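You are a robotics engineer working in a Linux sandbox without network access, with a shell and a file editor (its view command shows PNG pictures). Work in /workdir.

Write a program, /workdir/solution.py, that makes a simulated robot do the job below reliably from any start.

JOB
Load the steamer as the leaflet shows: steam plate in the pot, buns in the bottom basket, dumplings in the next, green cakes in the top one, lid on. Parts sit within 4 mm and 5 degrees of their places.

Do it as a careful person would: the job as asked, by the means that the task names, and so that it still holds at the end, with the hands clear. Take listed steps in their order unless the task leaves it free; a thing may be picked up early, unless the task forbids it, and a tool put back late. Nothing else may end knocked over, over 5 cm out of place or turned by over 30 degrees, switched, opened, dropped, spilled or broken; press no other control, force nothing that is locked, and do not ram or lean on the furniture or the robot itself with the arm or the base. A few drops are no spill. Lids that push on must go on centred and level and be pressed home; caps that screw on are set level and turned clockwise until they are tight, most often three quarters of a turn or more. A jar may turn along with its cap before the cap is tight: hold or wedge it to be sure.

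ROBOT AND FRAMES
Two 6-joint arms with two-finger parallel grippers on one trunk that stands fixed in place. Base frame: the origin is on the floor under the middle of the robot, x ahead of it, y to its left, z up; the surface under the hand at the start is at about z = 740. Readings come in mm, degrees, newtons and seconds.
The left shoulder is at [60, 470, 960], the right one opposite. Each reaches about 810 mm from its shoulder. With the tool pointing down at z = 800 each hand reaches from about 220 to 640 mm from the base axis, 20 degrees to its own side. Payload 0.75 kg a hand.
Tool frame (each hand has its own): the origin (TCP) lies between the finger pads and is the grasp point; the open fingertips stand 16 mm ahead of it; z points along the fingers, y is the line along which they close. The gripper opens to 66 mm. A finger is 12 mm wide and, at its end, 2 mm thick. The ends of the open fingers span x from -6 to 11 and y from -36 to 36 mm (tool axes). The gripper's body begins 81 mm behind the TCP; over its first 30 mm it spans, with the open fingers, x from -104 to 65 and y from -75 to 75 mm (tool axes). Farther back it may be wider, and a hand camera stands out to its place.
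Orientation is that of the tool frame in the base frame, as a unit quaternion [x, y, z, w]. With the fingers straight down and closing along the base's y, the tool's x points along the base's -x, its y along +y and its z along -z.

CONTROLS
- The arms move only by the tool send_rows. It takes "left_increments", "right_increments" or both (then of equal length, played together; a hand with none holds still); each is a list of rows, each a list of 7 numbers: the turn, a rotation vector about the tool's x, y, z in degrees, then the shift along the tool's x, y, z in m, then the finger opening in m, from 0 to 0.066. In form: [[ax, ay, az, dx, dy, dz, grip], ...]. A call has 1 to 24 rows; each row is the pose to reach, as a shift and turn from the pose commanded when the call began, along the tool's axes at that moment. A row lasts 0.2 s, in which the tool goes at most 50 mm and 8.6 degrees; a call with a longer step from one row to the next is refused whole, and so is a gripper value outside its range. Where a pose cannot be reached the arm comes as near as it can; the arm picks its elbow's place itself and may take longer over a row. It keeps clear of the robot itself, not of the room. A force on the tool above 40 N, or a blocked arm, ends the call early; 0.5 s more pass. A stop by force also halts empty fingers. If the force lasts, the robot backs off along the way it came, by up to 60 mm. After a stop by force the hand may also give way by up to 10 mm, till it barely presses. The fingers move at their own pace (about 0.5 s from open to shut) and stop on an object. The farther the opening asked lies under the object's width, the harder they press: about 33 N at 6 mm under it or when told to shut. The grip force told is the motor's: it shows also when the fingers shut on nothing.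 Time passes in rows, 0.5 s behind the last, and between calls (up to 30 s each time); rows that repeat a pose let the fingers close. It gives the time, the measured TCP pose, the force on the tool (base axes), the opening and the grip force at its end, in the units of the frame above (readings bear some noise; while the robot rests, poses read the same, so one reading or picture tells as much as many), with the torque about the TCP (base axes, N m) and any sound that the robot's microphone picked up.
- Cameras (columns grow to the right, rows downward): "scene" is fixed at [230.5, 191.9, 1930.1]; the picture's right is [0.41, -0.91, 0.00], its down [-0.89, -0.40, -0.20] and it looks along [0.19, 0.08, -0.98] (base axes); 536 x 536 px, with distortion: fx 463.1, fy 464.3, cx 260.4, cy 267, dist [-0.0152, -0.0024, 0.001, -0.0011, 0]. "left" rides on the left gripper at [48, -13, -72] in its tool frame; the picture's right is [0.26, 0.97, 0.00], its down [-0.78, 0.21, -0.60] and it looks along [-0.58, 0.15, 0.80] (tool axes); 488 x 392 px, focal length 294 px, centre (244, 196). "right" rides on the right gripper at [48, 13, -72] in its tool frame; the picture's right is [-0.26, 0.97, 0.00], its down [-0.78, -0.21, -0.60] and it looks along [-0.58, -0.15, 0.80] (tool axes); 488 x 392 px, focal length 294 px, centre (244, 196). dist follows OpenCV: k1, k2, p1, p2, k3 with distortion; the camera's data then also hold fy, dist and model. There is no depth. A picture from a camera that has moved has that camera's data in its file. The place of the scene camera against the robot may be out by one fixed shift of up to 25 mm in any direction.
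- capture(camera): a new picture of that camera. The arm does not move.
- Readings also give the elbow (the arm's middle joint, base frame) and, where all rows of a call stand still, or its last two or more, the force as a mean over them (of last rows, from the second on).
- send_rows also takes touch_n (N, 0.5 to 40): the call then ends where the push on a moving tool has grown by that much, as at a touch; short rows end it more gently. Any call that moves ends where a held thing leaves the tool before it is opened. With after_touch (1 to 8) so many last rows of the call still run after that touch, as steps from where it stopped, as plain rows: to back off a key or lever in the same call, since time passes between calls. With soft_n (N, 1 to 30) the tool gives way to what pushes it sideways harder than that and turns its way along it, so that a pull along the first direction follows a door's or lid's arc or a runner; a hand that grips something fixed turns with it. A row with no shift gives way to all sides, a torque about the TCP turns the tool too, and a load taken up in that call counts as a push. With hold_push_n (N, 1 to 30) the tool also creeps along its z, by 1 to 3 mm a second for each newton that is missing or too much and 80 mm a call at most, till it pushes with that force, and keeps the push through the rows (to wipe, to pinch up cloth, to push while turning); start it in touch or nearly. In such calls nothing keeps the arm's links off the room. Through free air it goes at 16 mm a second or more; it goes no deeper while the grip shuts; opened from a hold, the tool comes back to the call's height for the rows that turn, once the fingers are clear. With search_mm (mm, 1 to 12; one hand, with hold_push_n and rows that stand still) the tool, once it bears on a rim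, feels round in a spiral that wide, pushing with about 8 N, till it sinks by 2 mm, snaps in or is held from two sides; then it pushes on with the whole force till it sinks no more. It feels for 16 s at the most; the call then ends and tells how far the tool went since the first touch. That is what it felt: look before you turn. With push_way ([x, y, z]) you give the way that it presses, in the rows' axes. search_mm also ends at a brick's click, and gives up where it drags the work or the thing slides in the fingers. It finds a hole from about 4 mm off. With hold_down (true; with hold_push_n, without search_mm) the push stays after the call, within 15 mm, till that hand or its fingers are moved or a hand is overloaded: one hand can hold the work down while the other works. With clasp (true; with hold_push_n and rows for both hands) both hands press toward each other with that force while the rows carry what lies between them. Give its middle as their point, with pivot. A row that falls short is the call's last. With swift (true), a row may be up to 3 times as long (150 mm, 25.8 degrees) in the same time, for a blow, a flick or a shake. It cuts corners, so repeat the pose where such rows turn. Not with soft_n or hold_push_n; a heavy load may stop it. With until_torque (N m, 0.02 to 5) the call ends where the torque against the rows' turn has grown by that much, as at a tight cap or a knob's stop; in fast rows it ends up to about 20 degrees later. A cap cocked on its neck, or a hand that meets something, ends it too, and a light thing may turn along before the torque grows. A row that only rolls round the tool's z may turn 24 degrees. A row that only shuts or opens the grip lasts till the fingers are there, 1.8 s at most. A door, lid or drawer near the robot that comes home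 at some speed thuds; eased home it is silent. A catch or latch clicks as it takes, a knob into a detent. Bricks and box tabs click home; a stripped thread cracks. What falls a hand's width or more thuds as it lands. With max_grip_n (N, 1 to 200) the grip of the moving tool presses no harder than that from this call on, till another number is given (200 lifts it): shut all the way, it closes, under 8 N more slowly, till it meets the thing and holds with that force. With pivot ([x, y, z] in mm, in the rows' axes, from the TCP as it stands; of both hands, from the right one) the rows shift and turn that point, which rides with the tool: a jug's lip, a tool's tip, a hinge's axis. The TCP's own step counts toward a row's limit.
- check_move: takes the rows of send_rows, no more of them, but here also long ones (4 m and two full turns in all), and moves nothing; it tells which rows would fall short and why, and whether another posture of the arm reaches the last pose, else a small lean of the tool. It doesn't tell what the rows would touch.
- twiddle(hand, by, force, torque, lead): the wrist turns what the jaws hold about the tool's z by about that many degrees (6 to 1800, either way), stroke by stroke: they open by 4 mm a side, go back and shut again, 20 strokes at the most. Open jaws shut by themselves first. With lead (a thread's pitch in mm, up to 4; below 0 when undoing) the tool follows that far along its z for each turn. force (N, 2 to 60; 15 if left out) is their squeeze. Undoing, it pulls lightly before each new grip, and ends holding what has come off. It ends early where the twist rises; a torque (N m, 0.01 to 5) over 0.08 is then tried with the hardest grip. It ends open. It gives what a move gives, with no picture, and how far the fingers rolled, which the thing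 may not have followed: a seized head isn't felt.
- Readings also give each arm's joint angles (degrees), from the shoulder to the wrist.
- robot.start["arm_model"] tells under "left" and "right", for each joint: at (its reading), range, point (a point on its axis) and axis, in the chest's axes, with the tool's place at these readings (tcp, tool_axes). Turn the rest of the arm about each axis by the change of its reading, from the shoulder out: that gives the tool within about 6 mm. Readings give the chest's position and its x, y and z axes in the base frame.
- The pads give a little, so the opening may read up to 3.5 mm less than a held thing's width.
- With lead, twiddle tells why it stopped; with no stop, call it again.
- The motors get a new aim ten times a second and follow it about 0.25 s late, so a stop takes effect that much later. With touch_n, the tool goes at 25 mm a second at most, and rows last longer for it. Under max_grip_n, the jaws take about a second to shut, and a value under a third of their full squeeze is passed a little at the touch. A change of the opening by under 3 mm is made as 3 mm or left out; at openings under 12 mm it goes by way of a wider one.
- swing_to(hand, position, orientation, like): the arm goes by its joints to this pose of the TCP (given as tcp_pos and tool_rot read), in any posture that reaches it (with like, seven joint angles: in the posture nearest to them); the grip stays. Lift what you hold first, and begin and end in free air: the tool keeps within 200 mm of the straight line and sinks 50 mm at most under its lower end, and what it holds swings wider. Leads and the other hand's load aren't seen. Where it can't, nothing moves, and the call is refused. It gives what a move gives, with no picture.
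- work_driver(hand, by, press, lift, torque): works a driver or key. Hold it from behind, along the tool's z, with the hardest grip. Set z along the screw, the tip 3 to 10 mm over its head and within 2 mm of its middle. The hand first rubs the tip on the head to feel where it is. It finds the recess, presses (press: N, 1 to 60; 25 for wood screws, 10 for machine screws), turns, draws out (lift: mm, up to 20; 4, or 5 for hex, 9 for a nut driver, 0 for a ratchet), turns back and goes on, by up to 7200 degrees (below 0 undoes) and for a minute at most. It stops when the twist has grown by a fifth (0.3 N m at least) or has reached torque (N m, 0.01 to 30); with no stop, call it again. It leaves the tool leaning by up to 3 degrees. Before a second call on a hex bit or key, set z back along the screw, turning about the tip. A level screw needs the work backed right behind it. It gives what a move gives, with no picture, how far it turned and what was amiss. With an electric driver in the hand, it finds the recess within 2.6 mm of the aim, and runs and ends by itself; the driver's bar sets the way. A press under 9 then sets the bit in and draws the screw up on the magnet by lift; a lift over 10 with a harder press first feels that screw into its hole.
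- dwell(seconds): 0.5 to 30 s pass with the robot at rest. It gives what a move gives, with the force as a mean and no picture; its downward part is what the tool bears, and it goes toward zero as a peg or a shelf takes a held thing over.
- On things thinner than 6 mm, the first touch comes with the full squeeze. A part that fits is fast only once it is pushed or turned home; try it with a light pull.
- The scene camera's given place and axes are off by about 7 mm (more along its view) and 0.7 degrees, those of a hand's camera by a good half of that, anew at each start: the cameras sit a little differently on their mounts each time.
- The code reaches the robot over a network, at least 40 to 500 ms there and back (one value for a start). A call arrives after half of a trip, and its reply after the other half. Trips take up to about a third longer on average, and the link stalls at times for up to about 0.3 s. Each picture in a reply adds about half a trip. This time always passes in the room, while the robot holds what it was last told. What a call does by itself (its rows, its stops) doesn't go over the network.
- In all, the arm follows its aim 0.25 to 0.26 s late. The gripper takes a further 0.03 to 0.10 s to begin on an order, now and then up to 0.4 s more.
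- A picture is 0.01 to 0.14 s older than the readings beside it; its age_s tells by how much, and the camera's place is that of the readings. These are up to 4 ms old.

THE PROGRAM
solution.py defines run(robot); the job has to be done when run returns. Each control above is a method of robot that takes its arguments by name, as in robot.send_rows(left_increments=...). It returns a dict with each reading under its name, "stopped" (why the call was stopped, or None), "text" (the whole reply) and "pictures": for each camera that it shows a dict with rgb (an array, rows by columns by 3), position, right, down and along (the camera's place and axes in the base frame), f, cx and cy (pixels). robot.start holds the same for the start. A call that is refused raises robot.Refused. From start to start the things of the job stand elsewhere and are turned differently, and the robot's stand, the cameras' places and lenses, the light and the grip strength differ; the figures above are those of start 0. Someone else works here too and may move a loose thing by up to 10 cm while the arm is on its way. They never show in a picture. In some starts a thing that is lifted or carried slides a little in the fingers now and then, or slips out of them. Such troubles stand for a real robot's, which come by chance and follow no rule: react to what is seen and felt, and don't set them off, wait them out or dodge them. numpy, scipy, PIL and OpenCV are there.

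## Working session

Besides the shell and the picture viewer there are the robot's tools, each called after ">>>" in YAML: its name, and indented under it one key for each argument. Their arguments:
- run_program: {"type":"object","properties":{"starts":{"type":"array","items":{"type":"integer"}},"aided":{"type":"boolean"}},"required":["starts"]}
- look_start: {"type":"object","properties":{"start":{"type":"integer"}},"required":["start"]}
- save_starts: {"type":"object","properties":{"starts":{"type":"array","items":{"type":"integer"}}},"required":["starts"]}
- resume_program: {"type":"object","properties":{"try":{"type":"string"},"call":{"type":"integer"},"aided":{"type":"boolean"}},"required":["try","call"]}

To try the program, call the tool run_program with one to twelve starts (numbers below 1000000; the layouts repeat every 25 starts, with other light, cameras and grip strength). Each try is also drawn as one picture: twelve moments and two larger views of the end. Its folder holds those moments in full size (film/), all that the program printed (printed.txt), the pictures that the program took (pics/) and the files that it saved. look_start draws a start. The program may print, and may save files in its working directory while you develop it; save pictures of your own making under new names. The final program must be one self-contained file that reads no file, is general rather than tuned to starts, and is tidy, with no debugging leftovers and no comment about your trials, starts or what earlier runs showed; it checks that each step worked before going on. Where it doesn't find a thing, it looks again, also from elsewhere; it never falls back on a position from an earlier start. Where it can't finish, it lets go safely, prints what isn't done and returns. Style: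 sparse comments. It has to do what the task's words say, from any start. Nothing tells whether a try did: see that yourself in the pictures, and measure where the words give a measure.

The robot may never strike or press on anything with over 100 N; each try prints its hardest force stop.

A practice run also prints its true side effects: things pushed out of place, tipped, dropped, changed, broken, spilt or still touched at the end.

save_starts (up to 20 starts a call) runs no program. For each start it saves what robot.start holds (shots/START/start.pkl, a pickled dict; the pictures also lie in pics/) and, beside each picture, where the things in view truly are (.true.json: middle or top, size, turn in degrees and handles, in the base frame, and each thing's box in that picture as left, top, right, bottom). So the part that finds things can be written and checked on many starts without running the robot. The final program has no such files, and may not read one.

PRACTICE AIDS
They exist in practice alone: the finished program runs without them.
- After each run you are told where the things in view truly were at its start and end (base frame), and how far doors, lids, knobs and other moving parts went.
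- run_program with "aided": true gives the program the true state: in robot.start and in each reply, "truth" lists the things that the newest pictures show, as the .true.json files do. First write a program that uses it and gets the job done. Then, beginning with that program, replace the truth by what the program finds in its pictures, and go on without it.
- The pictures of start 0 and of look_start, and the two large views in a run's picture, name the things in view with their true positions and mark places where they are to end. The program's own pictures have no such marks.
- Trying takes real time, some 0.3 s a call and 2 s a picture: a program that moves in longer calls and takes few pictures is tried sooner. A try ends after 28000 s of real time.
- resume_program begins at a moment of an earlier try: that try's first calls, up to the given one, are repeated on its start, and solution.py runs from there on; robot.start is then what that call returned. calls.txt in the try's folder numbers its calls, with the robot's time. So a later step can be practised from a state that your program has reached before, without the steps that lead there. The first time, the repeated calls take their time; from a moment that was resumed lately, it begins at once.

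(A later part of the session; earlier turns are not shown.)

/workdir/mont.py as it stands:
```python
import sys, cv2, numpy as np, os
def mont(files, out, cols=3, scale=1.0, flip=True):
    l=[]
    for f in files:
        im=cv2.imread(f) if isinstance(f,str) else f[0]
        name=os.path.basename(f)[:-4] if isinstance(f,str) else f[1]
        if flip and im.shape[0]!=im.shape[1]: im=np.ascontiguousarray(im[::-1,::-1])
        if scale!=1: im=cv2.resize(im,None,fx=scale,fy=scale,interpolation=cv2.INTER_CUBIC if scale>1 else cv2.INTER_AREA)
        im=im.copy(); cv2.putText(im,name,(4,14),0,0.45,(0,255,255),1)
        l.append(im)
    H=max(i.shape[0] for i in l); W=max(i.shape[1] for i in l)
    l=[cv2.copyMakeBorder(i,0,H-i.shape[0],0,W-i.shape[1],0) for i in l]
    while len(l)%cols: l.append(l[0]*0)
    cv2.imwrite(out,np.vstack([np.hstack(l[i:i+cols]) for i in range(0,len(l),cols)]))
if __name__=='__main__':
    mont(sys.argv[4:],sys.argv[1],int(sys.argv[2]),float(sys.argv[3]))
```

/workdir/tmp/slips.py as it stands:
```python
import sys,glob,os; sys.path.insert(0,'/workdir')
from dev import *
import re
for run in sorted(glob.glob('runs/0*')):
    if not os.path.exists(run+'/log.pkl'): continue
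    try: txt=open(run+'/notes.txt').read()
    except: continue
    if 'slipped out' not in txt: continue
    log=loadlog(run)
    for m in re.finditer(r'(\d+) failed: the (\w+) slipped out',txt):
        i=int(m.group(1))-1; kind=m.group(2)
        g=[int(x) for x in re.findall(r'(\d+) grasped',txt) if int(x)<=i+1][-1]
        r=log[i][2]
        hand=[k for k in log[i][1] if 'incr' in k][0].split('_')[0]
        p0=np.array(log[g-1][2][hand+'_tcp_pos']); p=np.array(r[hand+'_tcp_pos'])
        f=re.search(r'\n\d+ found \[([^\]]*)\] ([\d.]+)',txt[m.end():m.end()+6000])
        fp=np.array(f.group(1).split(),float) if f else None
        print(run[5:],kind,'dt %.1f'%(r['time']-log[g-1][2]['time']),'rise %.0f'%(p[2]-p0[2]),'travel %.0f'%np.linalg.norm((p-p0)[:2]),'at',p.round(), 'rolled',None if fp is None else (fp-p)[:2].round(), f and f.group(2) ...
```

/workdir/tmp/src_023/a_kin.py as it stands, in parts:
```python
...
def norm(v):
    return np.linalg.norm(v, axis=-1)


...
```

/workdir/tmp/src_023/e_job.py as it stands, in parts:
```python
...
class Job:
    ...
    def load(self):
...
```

```bash
cd /workdir; sed -i "s#glob.glob('runs/0\*')#glob.glob(sys.argv[1])#" tmp/slips.py; python3 tmp/slips.py 'runs/02[23]*' | cut -c5-; echo; grep -c inward runs/023_*/notes.txt | cut -d: -f2 | tr '\n' ' '; grep -h -A4 inward runs/023_*/notes.txt | grep -c 'failed'; F='   follow\|   route\|  lean\|  lies'; grep -v "$F" runs/023_start74/notes.txt | grep -B10 -A4 'cannot be put' | cut -c1-125; grep -v "$F" runs/023_start75/notes.txt | grep -B16 'keep still' | grep -v 'refit [bcd][uau][nkm]' | cut -c1-125
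```

```text
start60 cake dt 6.7 rise 126 travel 95 at [439. -11. 899.] rolled [ -52. -111.] 176.03
start66 cake dt 3.7 rise 47 travel 1 at [ 585.  143. 1004.] rolled [7. 1.] 0.58
start67 bun dt 2.7 rise 49 travel 1 at [339.  46. 816.] rolled [-1. -1.] 3.42
start67 cake dt 3.2 rise 53 travel 2 at [340. -34. 828.] rolled [-7. 15.] 2.09
start68 bun dt 3.1 rise 50 travel 1 at [293.  86. 822.] rolled None None
start69 bun dt 7.6 rise 124 travel 113 at [367. 137. 893.] rolled [-103.   68.] 7.75
start72 dumpling dt 2.5 rise 52 travel 3 at [426.  47. 815.] rolled [7. 7.] 0.48
start72 cake dt 7.4 rise 50 travel 24 at [ 350. -259.  822.] rolled [15. 24.] 2.15
start72 lid dt 2.1 rise 47 travel 0 at [511. -45. 826.] rolled [ 7. -2.] 0.23
start73 plate dt 2.4 rise 48 travel 1 at [ 588. -148.  812.] rolled [-0. -2.] 0.07
start73 bun dt 3.1 rise 49 travel 1 at [463. 196. 816.] rolled [-4. -3.] 6.37
start75 dumpling dt 2.6 rise 53 travel 1 at [496. -70. 824.] rolled [ 5. 17.] 0.70
start76 plate dt 5.3 rise 84 travel 98 at [ 494. -154.  844.] rolled [ 41. -38.] 0.20
start76 bun dt 4.3 rise 14 travel 27 at [287. 127. 782.] rolled [3. 8.] 7.45
start76 cake dt 2.6 rise 55 travel 2 at [ 365. -142.  830.] rolled [10. 11.] 0.46
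start76 cake dt 2.4 rise 48 travel 1 at [ 348. -266.  816.] rolled [ 46. -91.] 176.12
start76 lid dt 2.3 rise 50 travel 1 at [538. -31. 836.] rolled [-2.  0.] 0.36
start77 cake dt 3.0 rise 50 travel 1 at [ 425. -107.  825.] rolled [ -6. -13.] 1.31
start77 cake dt 2.2 rise 55 travel 2 at [408.  19. 832.] rolled [ 6. 12.] 1.76
start78 dumpling dt 8.0 rise 58 travel 27 at [406. -55. 832.] rolled [-11.  13.] 0.59
start78 dumpling dt 3.0 rise 50 travel 2 at [570. 340. 808.] rolled [-17.  -1.] 0.79
start78 cake dt 2.7 rise 52 travel 1 at [449.  53. 826.] rolled [-17.  12.] 0.43
start83 plate dt 2.3 rise 52 travel 1 at [ 622. -144.  819.] rolled [ -8. -10.] 0.27
start83 plate dt 2.1 rise 48 travel 1 at [ 623. -144.  820.] rolled [-10. -11.] 0.26
start83 bun dt 4.5 rise 14 travel 26 at [389. 268. 783.] rolled [ 5. -9.] 6.85
start83 cake dt 2.9 rise 49 travel 1 at [ 667. -256.  817.] rolled [-39.  42.] 179.50

7 9 9 6 9 7 8 7 9 10 7 8 4
92   down [1.1 0.1 0.4] 0.16
94 TRANSFER right plate [ 651.1 -215.9  737.9] [390.  96. 748.] 0.00
94   plan right plate grasp 5 yaw 20.00 cost 8.29 9.82
97   refit plate [ 651.3 -216.5  748.5] [ 0.  -0.6 -0.4] tilt 0.72 match 0.85 126
97   refit cake [ 516.4 -156.6  750.8] [ 0.1 -0.3  0.1] tilt 3.17 match 0.87 31
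97   plan right plate grasp 5 yaw 20.00 cost 8.43 9.97
99   refit plate [ 651.4 -216.6  748.3] [ 0.1 -0.  -0.2] tilt 0.32 match 0.85 289
103 grasped plate 17.10 [-2.2 -0.3 -2. ]
105   load [ 0.2  0.2 -0.5] axis [ 0.5 -0.1 -0.2] match 0.71 91 17.10
105   put inf
105 failed: the plate cannot be put down as it is held
109 SEARCH plate [ 651.7 -216.2  740. ]
113 found [ 651.4 -215.3  749. ] 0.86 0.83 256
119 examined [ 651.6 -215.5  748.6] 0.50 0.85 359
119   plan left plate grasp 0 yaw 0.00 cost inf inf
573   handle 150.00 [-0.3  0.2]
573   refit basket [557.5 308.4 901.7] [-0.  -0.  -0.2] tilt 0.22 match 0.70 646
573 SEATED basket [-2.1  1.3 -0.5] pot [-2.1  1.3] 0.53 1.00 4
573   plan left basket grasp 6 yaw 50.00 cost 1.64 1.73
573 TRANSFER left basket [470.3 781.  738.4] [558.4 307.8 920.7] 0.00
573   plan left basket grasp 6 yaw 50.00 cost 1.64 1.73
575   refit basket [470.1 781.6 764.8] [-0.3  0.3  0.4] tilt 0.11 match 0.84 213
575   plan left basket grasp 7 yaw 20.00 cost 1.64 1.73
577   refit basket [470.1 781.7 765.3] [0.1 0.  0.5] tilt 0.43 match 0.79 446
577   plan left basket grasp 6 yaw 50.00 cost 1.64 1.73
579   refit basket [470.1 781.7 765.2] [-0.1  0.  -0.1] tilt 0.59 match 0.77 403
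579   plan left basket grasp 6 yaw 50.00 cost 1.64 1.73
581   refit basket [470.  781.7 765.1] [-0. -0. -0.] tilt 0.68 match 0.79 397
581   plan left basket grasp 6 yaw 50.00 cost 1.64 1.73
583   refit basket [469.9 781.7 765.2] [-0.1  0.1  0. ] tilt 0.70 match 0.78 395
583   plan left basket grasp 6 yaw 50.00 cost 1.64 1.73
585 failed: the basket does not keep still
```

```bash
cd /workdir; awk '$1>=575 && $1<=600' runs/023_start75/notes.txt | grep 'follow\|route\|plan\|grasped' | cut -c1-170; python3 - <<'E'
import sys; sys.path.insert(0,'/workdir')
from dev import *
log=pickle.load(open('runs/023_start75/log.pkl','rb'))
for i in (577,579,581): print(log[i][0],log[i][2].get('left_joint angles'),log[i][2].get('left_tcp_pos'),log[i][2].get('left_force'),[l for l in log[i][2].get('text','').split('\n') if not l.split(':')[0].split('_')[0] in('left','right','time','chest position','chest axes')])
E
grep 'TRANSFER\|failed' runs/023_start78/notes.txt | cut -c1-90 | awk '{printf "%s %s %s %s; ", $1,$3,$4,$NF}'
```

```text
575   plan left basket grasp 7 yaw 20.00 cost 1.64 1.73
575    route ((0, np.int64(0)), (np.int64(0), np.int64(56)), (np.int64(56), 56)) 0.00 [45.  30.3] 3
576    follow left 8 [ -0.3  -7.2 -11.1] [-0.5  1.4 -0.2 -0.7  0.4  0.5] 65.80 [ 0.4 -1.1  0.2 -1.5 -0.2  0.9]
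577   plan left basket grasp 6 yaw 50.00 cost 1.64 1.73
577    route ((0, np.int64(13)), (np.int64(13), np.int64(72)), (np.int64(72), 60)) 0.00 [19.3 30.3] 18
578    follow left 11 [  1.3  -5.8 -14. ] [-0.4  1.7 -0.2 -0.4  0.  -0. ] 65.80 [ 0.3 -0.9  0.1 -1.6 -0.2  0.9]
579   plan left basket grasp 6 yaw 50.00 cost 1.64 1.73
579    route ((0, np.int64(0)), (np.int64(0), np.int64(60)), (np.int64(60), 60)) 0.00 [23.4 30.3] 3
580    follow left 2 [  0.   -4.3 -13.3] [-0.2  1.6 -0.2 -0.4  0.1  0.3] 65.80 [ 0.2 -0.7  0.1 -1.7 -0.2  1. ]
581   plan left basket grasp 6 yaw 50.00 cost 1.64 1.73
581    route ((0, np.int64(0)), (np.int64(0), np.int64(60)), (np.int64(60), 60)) 0.00 [25.6 30.3] 3
582    follow left 2 [ -0.8  -3.9 -11.8] [-0.1  1.4 -0.1 -0.3  0.1 -0.1] 65.80 [ 0.2 -0.6  0.1 -1.8 -0.2  1. ]
583   plan left basket grasp 6 yaw 50.00 cost 1.64 1.73
583    route ((0, np.int64(0)), (np.int64(0), np.int64(60)), (np.int64(60), 60)) 0.00 [26.9 30.3] 3
584    follow left 2 [ -1.2  -2.2 -10.1] [-0.   1.2 -0.1 -0.2  0.   0.1] 65.80 [ 0.2 -0.4  0.  -1.9 -0.2  1. ]
585   plan left basket grasp 6 yaw 50.00 cost 1.64 1.73
585   plan left basket grasp 6 yaw 50.00 cost 1.64 1.73
585    route ((0, np.int64(0)), (np.int64(0), np.int64(60)), (np.int64(60), 60)) 0.00 [26.9 45. ] 3
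586    follow left 6 [-2.8  1.6 -5.7] [ 0.4  0.4  0.5 -0.1 -0.4  0.3] 65.80 [ 0.3 -0.3  0.2 -1.9 -0.3  1.1]
587   plan left basket grasp 6 yaw 50.00 cost 1.64 1.73
587    route ((0, np.int64(0)), (np.int64(0), np.int64(56)), (np.int64(56), 56)) 0.00 [45.  30.3] 3
588    follow left 6 [-0.6 -3.  -6.9] [-0.1  0.8 -0.1 -0.2  0.3  0.2] 65.80 [ 0.3 -0.1  0.1 -2.  -0.2  1.2]
592    follow left 5 [-0.5 -4.2 -7.2] [-0.2  0.8  0.1 -0.2  0.1 -0.2] 31.70 [ 0.2  0.1  0.1 -2.  -0.1  1.1]
594 grasped basket 11.00 [ 3.  -2.6  6.7]
595    follow left 6 [-0.2 -0.3 -6.6] [ 0.   0.9 -0.2 -0.  -0.1 -0.2] 10.90 [ 0.2  0.2  0.1 -2.  -0.2  1.1]
596    route ((0, np.int64(0)), (np.int64(0), np.int64(69)), (np.int64(69), 60)) 0.00 [44.8 42.7] 44
597    follow left 20 [-0.5  6.4 10.3] [ 0.5 -1.3  0.2  0.6 -0.1 -0.7] 10.90 [ 0.3  0.1  0.2 -1.9 -0.2  0.9]
600    follow left 5 [0.  2.1 9.1] [ 0.1 -1.1  0.1  0.3 -0.1 -0.1] 10.90 [ 0.4 -0.1  0.2 -1.8 -0.2  0.9]
send_rows [-45.4, 41.5, 0.0, 75.8, 2.6, 62.2, 1.2] [424.7, 828.8, 807.9] [-1.4, -2.6, -0.8] ["left joints allow a turn about the tool's z of: [170.0, -170.0]"]
send_rows [-45.9, 41.1, 0.0, 76.7, 3.1, 61.2, 0.4] [422.7, 830.5, 808.0] [3.1, 3.0, -0.9] ["left joints allow a turn about the tool's z of: [170.0, -170.0]"]
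send_rows [-46.0, 40.8, 0.0, 77.0, 3.1, 61.1, 0.7] [421.7, 830.9, 809.4] [-2.0, -1.3, -1.6] ["left joints allow a turn about the tool's z of: [170.0, -170.0]"]
90 right dumpling 0.00; 110 left dumpling 0.00; 123 the dumpling fingers; 135 left dumpling 0.00; 155 right plate 0.00; 179 left plate 0.00; 216 left basket 0.00; 246 left basket 0.00; 276 left bun 0.00; 307 left bun 0.00; 335 left bun 0.00; 361 left bun 0.00; 390 left bun 0.00; 408 left bun 0.00; 436 left bun 0.00; 453 left bun 0.00; 479 left bun 0.00; 506 left bun 0.00; 537 left basket 0.00; 567 left basket 0.00; 595 left dumpling 0.00; 622 left dumpling 0.00; 646 left dumpling 0.00; 675 left dumpling 0.00; 698 left dumpling 0.00; 727 left dumpling 0.00; 745 left dumpling 0.00; 755 the dumpling fingers; 772 left dumpling 0.00; 800 left dumpling 0.00; 829 right dumpling 0.00; 849 left dumpling 0.00; 882 left basket 0.00; 911 right cake 0.00; 928 left cake 0.00; 957 right cake 0.00; 976 left cake 0.00; 1000 right cake 0.00; 1017 left cake 0.00; 1046 right cake 0.00; 1064 left cake 0.00; 1093 left cake 0.00; 1110 left cake 0.00; 1120 the cake fingers; 1136 left cake 0.00; 1154 left cake 0.00; 1182 left cake 0.00; 1209 right cake 0.00; 1226 left cake 0.00; 1259 right lid 0.00; 1278 left lid 0.00; 
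```

```bash
cd /workdir; cat > tmp/m6.py <<'E'
import sys,glob,re; import numpy as np
np.set_printoptions(precision=1,suppress=True,linewidth=200)
for run in sorted(glob.glob(sys.argv[1])):
    txt=open(run+'/notes.txt').read(); out=run[-7:]
    for h in ('left','right'):
        m=re.findall(r'follow %s (\d+) \[(.*?)\] \[(.*?)\] [\d.]+ \[(.*?)\]'%h,txt)
        e=np.array([x[1].split() for x in m],float); b=np.array([x[3].split() for x in m],float)
        n=np.linalg.norm(e,axis=1)
        out+=' | %s p50 %.1f p95 %.1f max %.0f b2 %.1f..%.1f'%(h[0],np.median(n),np.percentile(n,95),n.max(),b[20:,1].min(),b[20:,1].max())
    g=np.array([x.split() for x in re.findall(r'grasped \w+ [\d.]+ \[(.*?)\]',txt)],float)
    print(out,'| grasp max',abs(g).max(0))
E
python3 tmp/m6.py 'runs/02[23]*'
```

```text
start60 | l p50 2.0 p95 6.9 max 15 b2 -1.8..0.4 | r p50 2.0 p95 5.2 max 8 b2 -0.6..0.2 | grasp max [5.6 3.7 6.6]
start61 | l p50 1.8 p95 4.3 max 9 b2 -0.6..0.3 | r p50 1.1 p95 2.5 max 3 b2 -0.2..0.1 | grasp max [4.2 2.  6.3]
start62 | l p50 1.5 p95 3.3 max 6 b2 -0.3..0.4 | r p50 1.6 p95 3.6 max 4 b2 -0.1..0.1 | grasp max [3.  1.5 4.5]
start63 | l p50 1.6 p95 3.9 max 9 b2 -0.3..0.4 | r p50 1.6 p95 2.9 max 5 b2 -0.2..0.2 | grasp max [2.6 1.6 4.9]
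start64 | l p50 1.9 p95 4.7 max 15 b2 -0.5..0.3 | r p50 1.7 p95 3.4 max 6 b2 -0.2..0.1 | grasp max [3.1 2.2 5.4]
start65 | l p50 1.9 p95 4.3 max 15 b2 -0.5..0.3 | r p50 1.3 p95 4.4 max 6 b2 -0.1..0.1 | grasp max [2.9 3.1 7.2]
start66 | l p50 1.9 p95 5.3 max 21 b2 -1.5..0.3 | r p50 1.7 p95 4.7 max 10 b2 -0.3..0.3 | grasp max [4.6 2.3 3.2]
start67 | l p50 1.8 p95 6.8 max 16 b2 -1.9..0.2 | r p50 2.0 p95 5.2 max 8 b2 -0.7..0.2 | grasp max [3.9 4.2 5.3]
start68 | l p50 1.8 p95 5.5 max 9 b2 -1.1..0.2 | r p50 1.4 p95 3.4 max 4 b2 -0.6..0.1 | grasp max [1.5 0.8 2.8]
start69 | l p50 1.6 p95 5.9 max 11 b2 -1.4..0.2 | r p50 1.5 p95 5.0 max 7 b2 -0.6..0.1 | grasp max [3.9 4.8 7.1]
start70 | l p50 1.3 p95 3.3 max 11 b2 -0.4..0.3 | r p50 1.2 p95 2.9 max 4 b2 -0.1..0.2 | grasp max [2.  1.9 4.5]
start71 | l p50 1.6 p95 4.0 max 8 b2 -0.3..0.3 | r p50 1.0 p95 2.3 max 3 b2 -0.1..0.2 | grasp max [4.4 1.8 5.5]
start72 | l p50 2.1 p95 6.9 max 30 b2 -1.9..0.3 | r p50 2.2 p95 4.7 max 6 b2 -0.9..0.2 | grasp max [4.5 5.2 6.4]
start73 | l p50 2.0 p95 5.6 max 13 b2 -1.3..0.3 | r p50 2.3 p95 9.4 max 19 b2 -1.3..-0.0 | grasp max [5.7 2.9 7.6]
start74 | l p50 1.4 p95 3.4 max 7 b2 -0.3..0.3 | r p50 1.6 p95 3.8 max 5 b2 -0.3..0.2 | grasp max [2.2 2.3 3. ]
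start75 | l p50 1.6 p95 7.9 max 24 b2 -1.7..0.3 | r p50 1.6 p95 4.6 max 7 b2 -0.4..0.1 | grasp max [3.  2.6 6.7]
start76 | l p50 1.8 p95 6.4 max 26 b2 -2.1..0.1 | r p50 2.1 p95 7.3 max 12 b2 -1.2..0.1 | grasp max [9.7 3.8 6. ]
start77 | l p50 1.7 p95 5.8 max 16 b2 -2.0..0.4 | r p50 1.6 p95 4.8 max 7 b2 -0.5..0.1 | grasp max [5.4 3.  5.8]
start78 | l p50 3.0 p95 8.9 max 16 b2 -2.5..0.3 | r p50 2.7 p95 9.1 max 13 b2 -0.7..0.1 | grasp max [7.  5.5 9.9]
start79 | l p50 1.4 p95 3.4 max 6 b2 -0.4..0.2 | r p50 1.5 p95 3.6 max 4 b2 -0.1..0.3 | grasp max [2.8 2.  3.5]
start80 | l p50 1.8 p95 4.5 max 14 b2 -0.7..0.4 | r p50 1.5 p95 3.9 max 6 b2 -0.1..0.3 | grasp max [4.8 1.4 3.3]
start81 | l p50 1.8 p95 4.3 max 11 b2 -0.5..0.2 | r p50 1.7 p95 4.3 max 6 b2 -0.3..0.1 | grasp max [7.3 1.4 5.7]
start82 | l p50 1.4 p95 3.4 max 9 b2 -0.2..0.3 | r p50 1.3 p95 3.1 max 7 b2 -0.1..0.1 | grasp max [2.6 1.7 3. ]
start83 | l p50 1.7 p95 4.4 max 13 b2 -1.0..0.2 | r p50 3.3 p95 13.7 max 21 b2 -1.4..-0.1 | grasp max [5.9 2.8 6.9]
```

```bash
cd /workdir && cat final.py && python3 final.py && wc solution.py && awk 'length>120' solution.py | wc -l && diff -r src tmp/src_023 && echo same
```

```text
import glob,re,sys
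src=''.join(open(f).read() for f in sorted(glob.glob('/workdir/src/[a-e]_*.py')))
lines=[l for l in src.split('\n') if 'dbg(' not in l and '# dbg' not in l]
out='\n'.join(lines)
compile(out,'solution.py','exec')
open(sys.argv[1] if len(sys.argv)>1 else '/workdir/solution.py','w').write(out)
print(len(lines),'lines; longest',max(map(len,lines)))
1770 lines; longest 133
 1769 10706 87000 solution.py
21
same
```

```bash
cd /workdir && sed -n 1,420p solution.py
```

```text
"""Loads the steamer: plate, three baskets with their food, lid.

Each arm calibrates itself from its hand camera, things are found by fitting their
outlines, the left arm does the stacking and the right arm passes it what is out of reach.
Lengths are in mm, joint angles in radians, other angles in degrees.
"""
import functools
import itertools

import cv2
import numpy as np
from scipy.linalg import block_diag
from scipy.ndimage import map_coordinates, maximum_filter
from scipy.optimize import least_squares
from scipy.signal import fftconvolve
from scipy.spatial.transform import Rotation as Rot

UP = np.array([0., 0., 1.])
TABLE = 740.
BOARD = 8.
OPEN = 66.
SIDE = {'left': 1, 'right': -1}
UPPER_ARM, FOREARM, HAND = np.array([59.55, 0., 300.]), 300., 199.75
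Q_MIN = np.radians([-120, -100, 29, -135, 12, -165])
Q_MAX = np.radians([120, 67, 168, 135, 120, 165])
FOCAL, CENTRE, SIZE = 293.9, np.array([243.5, 195.5]), (488, 392)
CAM_POS = {'left': np.array([48.2, -13.4, -72.]), 'right': np.array([48., 13.4, -72.2])}
CAM_ROT = {'left': Rot.from_rotvec([-31.19, -24., 72.47], degrees=True).as_matrix(),
           'right': Rot.from_rotvec([-25.68, -33.41, 100.8], degrees=True).as_matrix()}


class Trouble(Exception):
    """A step did not work out."""


class Slip(Trouble):
    """The load has left the fingers."""


# ---------------------------------------------------------------- kinematics

def norm(v):
    return np.linalg.norm(v, axis=-1)


def unit(v):
    return v / (norm(v)[..., None] + 1e-12)


def turn(rotvec):
    return Rot.from_rotvec(rotvec, degrees=True).as_matrix()


def about(axis, angle):
    """Rotation matrices about coordinate axis 0, 1 or 2, in radians."""
    i, j = (axis + 1) % 3, (axis + 2) % 3
    m = np.zeros(np.shape(angle) + (3, 3))
    m[..., axis, axis] = 1
    m[..., i, i] = m[..., j, j] = np.cos(angle)
    m[..., j, i] = np.sin(angle)
    m[..., i, j] = -m[..., j, i]
    return m


def tool(yaw, lean=0., roll=0.):
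    """Fingers down, tipped towards `yaw` by `lean` and sideways by `roll`."""
    return (about(2, np.radians(yaw)) @ about(0, np.radians(roll))
            @ about(1, np.pi - np.radians(lean)))


def circle(n):
    a = np.arange(n) * 2 * np.pi / n
    return np.c_[np.cos(a), np.sin(a), np.zeros(n)]


def shoulder(hand):
    return np.array([60., 470. * SIDE[hand], 960.])


def links(hand, q):
    """Elbow, wrist and tool orientation."""
    upper = about(2, q[..., 0]) @ about(1, q[..., 1])
    fore = upper @ about(1, q[..., 2])
    elbow = shoulder(hand) + upper @ UPPER_ARM
    rot = fore @ about(2, q[..., 3]) @ about(1, q[..., 4]) @ about(2, q[..., 5])
    return elbow, elbow + fore[..., 2] * FOREARM, rot


def forward(hand, q):
    _, wrist, rot = links(hand, q)
    return wrist + rot[..., 2] * HAND, rot


def inverse(hand, pos, rot):
    w = pos - rot[..., 2] * HAND - shoulder(hand)
    upper, bend = norm(UPPER_ARM), np.arctan2(UPPER_ARM[0], UPPER_ARM[2])
    e = np.arccos(np.clip((norm(w) ** 2 - upper ** 2 - FOREARM ** 2) / (2 * upper * FOREARM), -1, 1))
    q1 = np.arctan2(w[..., 1], w[..., 0])
    q2 = (np.arctan2(norm(w[..., :2]), w[..., 2]) - bend
          - np.arctan2(FOREARM * np.sin(e), upper + FOREARM * np.cos(e)))
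    m = np.swapaxes(about(2, q1) @ about(1, q2 + e + bend), -1, -2) @ rot
    return np.stack([q1, q2, e + bend, np.arctan2(m[..., 1, 2], m[..., 0, 2]),
                     np.arccos(np.clip(m[..., 2, 2], -1, 1)),
                     np.arctan2(m[..., 2, 1], -m[..., 2, 0])], -1)


def in_range(q, slack=0.):
    return ((q > Q_MIN - slack) & (q < Q_MAX + slack)).all(-1)


# ---------------------------------------------------------------- pictures

# One finger as the hand camera sees it, y counted outward from its pad.
FINGER_OUTLINE = np.array([[-19.8, 5., -34.], [-1.8, -.1, 16.4], [8.5, .1, 16.8], [16.3, 19.3, -24.]])
FINGER_HULL = np.vstack([FINGER_OUTLINE, [[-29, 6, -56], [-27, 28, -56], [22, 30, -46], [23, 3, -46]]])


def fingers(points, width):
    return [(points + [0, width / 2, 0]) * [1, side, 1] for side in (1, -1)]


def project(points, pos, axes):
    v = (points - pos) @ axes
    return v[..., :2] / np.maximum(v[..., 2:], 1e-3) * FOCAL + CENTRE


def sample(image, px, border=cv2.BORDER_CONSTANT):
    grid = np.clip(px, -9, 999).astype(np.float32).reshape(len(px), -1, 2)
    return cv2.remap(image, grid, None, cv2.INTER_LINEAR, borderMode=border).reshape(px.shape[:-1] + image.shape[2:])


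def ramp(x, zero, one):
    return np.clip((x - zero) / (one - zero), 0, 1)


class View:
    def __init__(self, arm, picture):
        self.arm, self.rgb, self.width = arm, picture['rgb'], arm.width
        axes = Rot.from_matrix(np.transpose([picture[k] for k in ('right', 'down', 'along')]))
        rot = axes.as_matrix() @ CAM_ROT[arm.hand].T
        self.q = inverse(arm.hand, picture['position'] - rot @ CAM_POS[arm.hand], rot)
        self.update()

    def update(self):
        self.pos, self.axes = self.arm.camera(self.q)
        self.image = cv2.GaussianBlur(self.rgb.astype(np.float32), (0, 0), .7) / self.arm.grey.astype(np.float32)
        self.free = self.arm.unhidden(self.width)
        self.maps = {}

    def project(self, points):
        return project(points, self.pos, self.axes)

    def colour(self, name):
        """How much each pixel looks like the named material, from 0 to 1."""
        if name not in self.maps:
            red, green, blue = np.moveaxis(cv2.GaussianBlur(self.image, (0, 0), .6) + .02, 2, 0)
            self.maps = dict(list(self.maps.items())[-1:])
            self.maps[name] = COLOURS[name](np.log(red / green), np.log(blue / green), green).astype(np.float32)
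        return self.maps[name]


def filling(u, v, light):
    return ramp(u, .18, .28) * ramp(u, .95, .85) * ramp(v + 1.6 * u, -.08, .1) * ramp(v, -.03, -.1) * ramp(light, .25, .35)


COLOURS = {
    'bun': lambda u, v, light: (np.interp(u - v, [-.25, -.1, 0, .07, .3, .5], [0, .45, .45, 1, 1, 0])
                                * ramp(u, -.12, -.06) * ramp(light, .3, .5)),
    'dumpling': lambda u, v, light: np.maximum(filling(u, v, light),
                                               ramp(-v - 2.3 * u, .08, .25) * ramp(u, -.02, .06) * ramp(v, -.3, -.45)),
    'filling': filling,
    'cake': lambda u, v, light: ramp(u, -.05, -.15) * ramp(v, -.15, -.3),
    'bamboo': lambda u, v, light: ramp(u, .07, .13) * ramp(u, .65, .5) * ramp(v + 1.5 * u, .05, -.05),
    'wood': lambda u, v, light: ramp(u, .33, .45) * ramp(v, -.15, -.3) * ramp(light, .75, .55),
    'red': lambda u, v, light: ramp(u, .55, .75) * ramp(v, -.45, -.3),
    'blue': lambda u, v, light: ramp(u, -.15, -.28) * ramp(v, .08, .18),
    'black': lambda u, v, light: ramp(light, .6, .4) * ramp(abs(u) + abs(v), .45, .3),
}


# ---------------------------------------------------------------- self-calibration

def finger_distance(views):
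    """Signed pixel distance from the fingers, which are dark in every picture."""
    light = np.percentile([v.rgb.max(2) for v in views], 80, axis=0).astype(np.uint8)
    dark = (light < .55 * np.percentile(light, 70)).astype(np.uint8)
    blobs = cv2.findContours(cv2.morphologyEx(dark, cv2.MORPH_OPEN, np.ones((3, 3))), cv2.RETR_EXTERNAL, cv2.CHAIN_APPROX_SIMPLE)[0]
    filled = np.zeros_like(dark)
    for blob in blobs:
        if cv2.contourArea(blob) > 3000:
            cv2.fillConvexPoly(filled, cv2.convexHull(blob), 1)
    filled |= dark & cv2.dilate(filled, np.ones((5, 5)))
    return (cv2.distanceTransform(1 - filled, cv2.DIST_L2, 0) - cv2.distanceTransform(filled, cv2.DIST_L2, 0)
            + filled - .5)


def triangulate(origin_a, ray_a, origin_b, ray_b):
    a, b, base = unit(ray_a), unit(ray_b), origin_b - origin_a
    c, on_a, on_b = (a * b).sum(1), (a * base).sum(1), (b * base).sum(1)
    t = (on_a - c * on_b) / (1 - c * c + 1e-9)
    point = origin_a + a * t[:, None]
    return point, t, norm(point - origin_b - b * (c * t - on_b)[:, None])


def match_features(views, mask, slack):
    """Rows of: first view, second view, the feature's ray in each."""
    sift, found, rows = cv2.SIFT_create(contrastThreshold=.012, enable_precise_upscale=True), {}, []
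    for i, view in enumerate(views):
        keys, codes = sift.detectAndCompute(cv2.cvtColor(view.rgb, cv2.COLOR_RGB2GRAY), mask)
        if len(keys) > 10:
            rays = np.c_[(np.array([k.pt for k in keys]) - CENTRE) / FOCAL, np.ones(len(keys))]
            found[i] = rays, np.sqrt(codes / codes.sum(1, keepdims=True))
    for i, j in itertools.combinations(found, 2):
        near = cv2.BFMatcher().knnMatch(found[i][1], found[j][1], k=2)
        near = sorted((a.distance / b.distance, a.queryIdx, a.trainIdx) for a, b in near if a.distance < .8 * b.distance)
        near = sorted({m[2]: m for m in near[::-1]}.values())
        a, b = found[i][0][[m[1] for m in near]], found[j][0][[m[2] for m in near]]
        point, depth, miss = triangulate(views[i].pos, a @ views[i].axes.T, views[j].pos, b @ views[j].axes.T)
        keep = (miss < slack * depth) & (depth > 60) & (abs(point[:, 2] - TABLE - 130) < 230)
        a, b = a[keep], b[keep]
        if len(a) >= 10:
            fits = cv2.findEssentialMat(a[:, :2].copy(), b[:, :2].copy(), np.eye(3), cv2.USAC_MAGSAC, .999, 1 / FOCAL)[1]
            if fits is not None and fits.sum() >= 9:
                rows.append(np.c_[np.tile([i, j], (len(a), 1)), a, b][fits[:, 0] > 0][:60])
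    return np.vstack(rows + [np.zeros((0, 8))])


def calibrate(arm, views):
    """Fits the joints' offsets and the camera's mount.

    Returns the places of the features seen and the doubt left in the wrist's angles.
    """
    distance = finger_distance(views)
    outline = np.vstack([np.linspace(p, q, 9)[1:-1] for p, q in zip(FINGER_OUTLINE, FINGER_OUTLINE[1:])])
    outline = np.vstack(fingers(outline, OPEN))
    spread = np.r_[.01, .5, .5, [3] * 3, [4] * 3, [.5] * 3]
    readings = np.array([v.q for v in views])

    def rays(rows):
        pos, axes = arm.camera(readings)
        i, j = rows[:, :2].T.astype(int)
        return pos[i], np.einsum('nij,nj->ni', axes[i], rows[:, 2:5]), pos[j], np.einsum('nij,nj->ni', axes[j], rows[:, 5:])

    def errors(cal, rows):
        arm.cal = cal
        here, a, there, b = rays(rows)
        u, v = np.cross(there - here, b), np.cross(there - here, a)
        px = project(outline, *arm.mount())
        edge = map_coordinates(distance, px.T[::-1], order=1, mode='nearest') * (abs(px - CENTRE) < CENTRE).all(1)
        return np.r_[FOCAL * (a * u).sum(1) / np.hypot(norm(u), norm(v)), .7 * edge, .7 * cal / spread]

    arm.cal = np.zeros(12)
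    for slack, scales in ((.17, (20, 8, 3, 1)), (.04, (3, 1, .5))):
        for view in views:
            view.update()
        rows = match_features(views, (distance > 6).astype(np.uint8), slack)
        for scale in scales:
            best = least_squares(errors, arm.cal, args=(rows,), loss='cauchy', f_scale=scale, x_scale=spread, max_nfev=30)
            arm.cal = best.x
    doubt = np.sqrt(np.diag(np.linalg.inv(best.jac.T @ best.jac + np.diag(.1 / spread ** 2))))[3:6].max()
    points, depth, miss = triangulate(*rays(rows))
    true = miss < .005 * depth
    return points[true], doubt if true.sum() > .6 * len(rows) + 30 else np.inf


def table_grey(views):
    table = np.mgrid[330:730:8, -400:600:8, 0:1].reshape(3, -1).T + UP * TABLE
    seen = np.vstack([sample(v.rgb, px)[sample(v.free, px) > .9] for v in views for px in [v.project(table)]]) + 1.
    return np.median(seen[np.ptp(np.log(seen), axis=1) < .25], axis=0)


# ---------------------------------------------------------------- things and their outlines

class Shape:
    """A solid of revolution standing on its origin.

    solids: rings of (inner radius, outer radius, bottom, top) that fill it
    edges:  circles of (radius, height, colour inside or None) that show in a picture
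    dome:   (radius, height) profile of a convex part of one colour
    """

    def __init__(self, solids, edges=(), dome=(), colour=None):
        self.solids, self.edges, self.colour = np.array(solids, float), edges, colour
        self.radius, self.height = self.solids[:, 1].max(), self.solids[:, 3].max()
        self.dome = np.vstack([circle(40) * r + UP * z for r, z in dome] + [np.zeros((0, 3))])
        self.skin = np.vstack([circle(max(8, int(r / 3))) * r + UP * z for _, r, *ends in solids for z in ends])


SHAPES = {
    'pot': Shape([(0, 74, 5, 74), (70.5, 77, 50, 90), (70.5, 88.5, 86, 90), (70.5, 74, 90, 97)],
                 [(70.6, 97, None), (75.4, 94, None), (88.6, 90, None), (57.7, 74, None)]),
    'basket': Shape([(70.5, 82.5, 0, 45), (70.5, 74, 45, 52), (0, 71, 0, 13)],
                    [(70.5, 52, None), (75.7, 49.5, None), (82.6, 45, None), (82.2, 0, 'bamboo')]),
    'plate': Shape([(0, 67, 0, 3), (0, 8.6, 0, 22)], [(67, 2.8, None)], [(8.5, 3.5), (8.6, 20.2), (6.8, 22)], 'black'),
    'lid': Shape([(0, 82.5, 0, 24), (0, 12.5, 0, 46)], [(82.7, 24, None), (77, 24, None), (82.3, 0, 'bamboo')],
                 [(12.4, 24), (12.6, 43), (10, 46)], 'wood'),
    'bun': Shape([(0, 24.5, 4, 19), (0, 19, 0, 25), (0, 11, 0, 33)], (),
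                 [(17, 0), (21.7, 3), (24.6, 8), (25, 12), (24.2, 17), (21.5, 23.3), (15.3, 28.7), (8, 32)], 'bun'),
    'dumpling': Shape([(0, 17.5, 0, 30.5)], [(13.1, 30.7, 'filling')],
                      [(13, 0), (16.8, 4.2), (18, 11), (17.4, 18), (17.4, 30.2)], 'dumpling'),
    'cake': Shape([(0, 19, 0, 20.2)], [(9.4, 20.5, None), (7, 20.5, None)],
                  [(17.3, 0), (18.5, 3), (19.1, 8), (19.4, 13), (18, 18), (14.5, 20.6)], 'cake'),
}
FOOD = {'bun': 4, 'dumpling': 5, 'cake': 5}
FLOOR, SLAT_PITCH = 13.5, 15.55


def upright(axis):
    """The shortest turn from the vertical to this axis."""
    way = np.cross(UP, axis)
    return Rot.from_rotvec(unit(way + [1e-9, 0, 0]) * np.arctan2(norm(way), axis[2])).as_matrix()


class Thing:
    def __init__(self, kind, pos, axis=UP):
        self.kind, self.shape = kind, SHAPES[kind]
        self.pos, self.axis = np.array(pos, float), np.array(axis, float)
        self.yaw, self.match, self.points, self.failed_grasps = None, 0., 0, []

    @property
    def middle(self):
        return self.pos + self.axis * self.shape.height / 2

    @property
    def tilt(self):
        return float(np.degrees(np.arccos(np.clip(self.axis[2], -1, 1))))

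    def copy(self):
        return Thing(self.kind, self.pos, self.axis)

    def become(self, other):
        self.pos, self.axis = other.pos, other.axis

    def put(self, points):
        return self.pos + points @ upright(self.axis).T

    def distances(self, points):
        """Signed distances to each of its solids, along a new first axis."""
        rel = points - self.pos
        z = rel @ self.axis
        r = np.sqrt(np.maximum((rel * rel).sum(-1) - z * z, 0))
        return np.array([box(np.maximum(r - r1, r0 - r if r0 else -99), np.maximum(z - z1, z0 - z))
                         for r0, r1, z0, z1 in self.shape.solids])


def box(a, b):
    return np.hypot(np.maximum(a, 0), np.maximum(b, 0)) + np.minimum(np.maximum(a, b), 0)


def hidden(points, eye, things):
    steps = points[:, None] + unit(eye - points)[:, None] * np.r_[2:30:2., 30:200:5.][:, None]
    blocked = np.zeros(len(points), bool)
    for thing in things:
        if norm(steps[::4, ::4] - thing.middle).min() < 1.2 * thing.shape.radius + 25:
            blocked |= (thing.distances(steps) < -.5).any((0, 2))
    return blocked


def curves(thing, view):
    """The closed curves that the thing shows in this view, with the colour inside each."""
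    shape = thing.shape
    if len(shape.dome):
        cloud = thing.put(shape.dome)
        px = view.project(cloud)
        hull = cv2.convexHull(px.astype(np.float32), returnPoints=False)[:, 0]
        hull = np.r_[hull, hull[0]]
        along = np.r_[0, np.cumsum(norm(np.diff(px[hull], axis=0)))]
        at = np.arange(48) * along[-1] / 48
        yield np.transpose([np.interp(at, along, c) for c in cloud[hull].T]), shape.colour, False
    for r, z, colour in shape.edges:
        near = norm(thing.put(circle(12) * r + UP * z) - view.pos).min() < 150
        yield thing.put(circle(20 if r < 30 else 200 if near else 80) * r + UP * z), colour, True


def evidence(thing, views, others, modes, share):
    """For each visible outline point: how each mode moves it, and the edges found along its normal."""
    found = []
    for view in views:
        if unit(thing.middle - view.pos) @ view.axes[:, 2] < .3:
            continue
        for points, colour, own in curves(thing, view):
            px = view.project(points)
            way = unit(np.roll(px, -1, 0) - np.roll(px, 1, 0))
            normal = way[:, ::-1] * [1, -1]
            normal *= np.sign((normal * (px - px.mean(0))).sum())
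            seen = (sample(view.free, px) > .9) & ((points - view.pos) @ view.axes[:, 2] > 20)
            if seen.any():
                seen[seen] = ~hidden(points[seen], view.pos, list(others) + [thing] * own)
            if seen.any():
                points, px, normal = points[seen], px[seen], normal[seen]
                moves = modes[:, None, :3] + np.cross(np.radians(modes[:, None, 3:]), points - thing.middle)
                found.append((view, colour, px, normal, 20 * ((view.project(points + moves / 20) - px) * normal).sum(2).T))
    if not found:
        return np.zeros((0, 5)), None, None
    lever = np.vstack([f[4] for f in found])
    reach = int(np.clip(2.5 * share * np.percentile(norm(lever), 90), 4, 60)) + 4
    offsets, strengths = np.arange(-reach, reach + .1, .5), []
    for view, colour, px, normal, _ in found:
        strip = px[:, None] + normal[:, None] * offsets[:, None]
        slope = norm(np.gradient(np.sqrt(sample(view.image, strip, cv2.BORDER_REPLICATE)), axis=1))
        peak = (slope == maximum_filter(slope, (1, 5))) & (sample(view.free, strip) > .9)
        strength = peak * slope ** 2 / (slope ** 2 + .008 ** 2)
        if colour:
            like = sample(view.colour(colour), strip)
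            strength *= ramp(np.roll(like, 5, 1), 0, .6) * ramp(np.roll(like, 5, 1) - np.roll(like, -5, 1), -.15, .45)
        strengths.append(strength)
    return lever, offsets, np.vstack(strengths)


def climb(lever, offsets, strength, guesses, prior):
    """Mean-shift ascent of pose changes on the edges found. Returns the best and its share of edges met."""
    rows = np.arange(len(lever))
    for blur in [b for b in (8, 4, 2) if b < offsets[-1] / 4] + [1.2, 1.]:
        gap = offsets[:, None] - offsets
        kernel = np.exp(-.5 * (gap / blur) ** 2)
        mass, pull = strength @ kernel, strength @ (kernel * gap)
        for _ in range(6):
            moved = guesses @ lever.T
            at = np.clip(np.rint((moved - offsets[0]) * 2).astype(int), 0, len(offsets) - 1)
            met = mass[rows, at]
```

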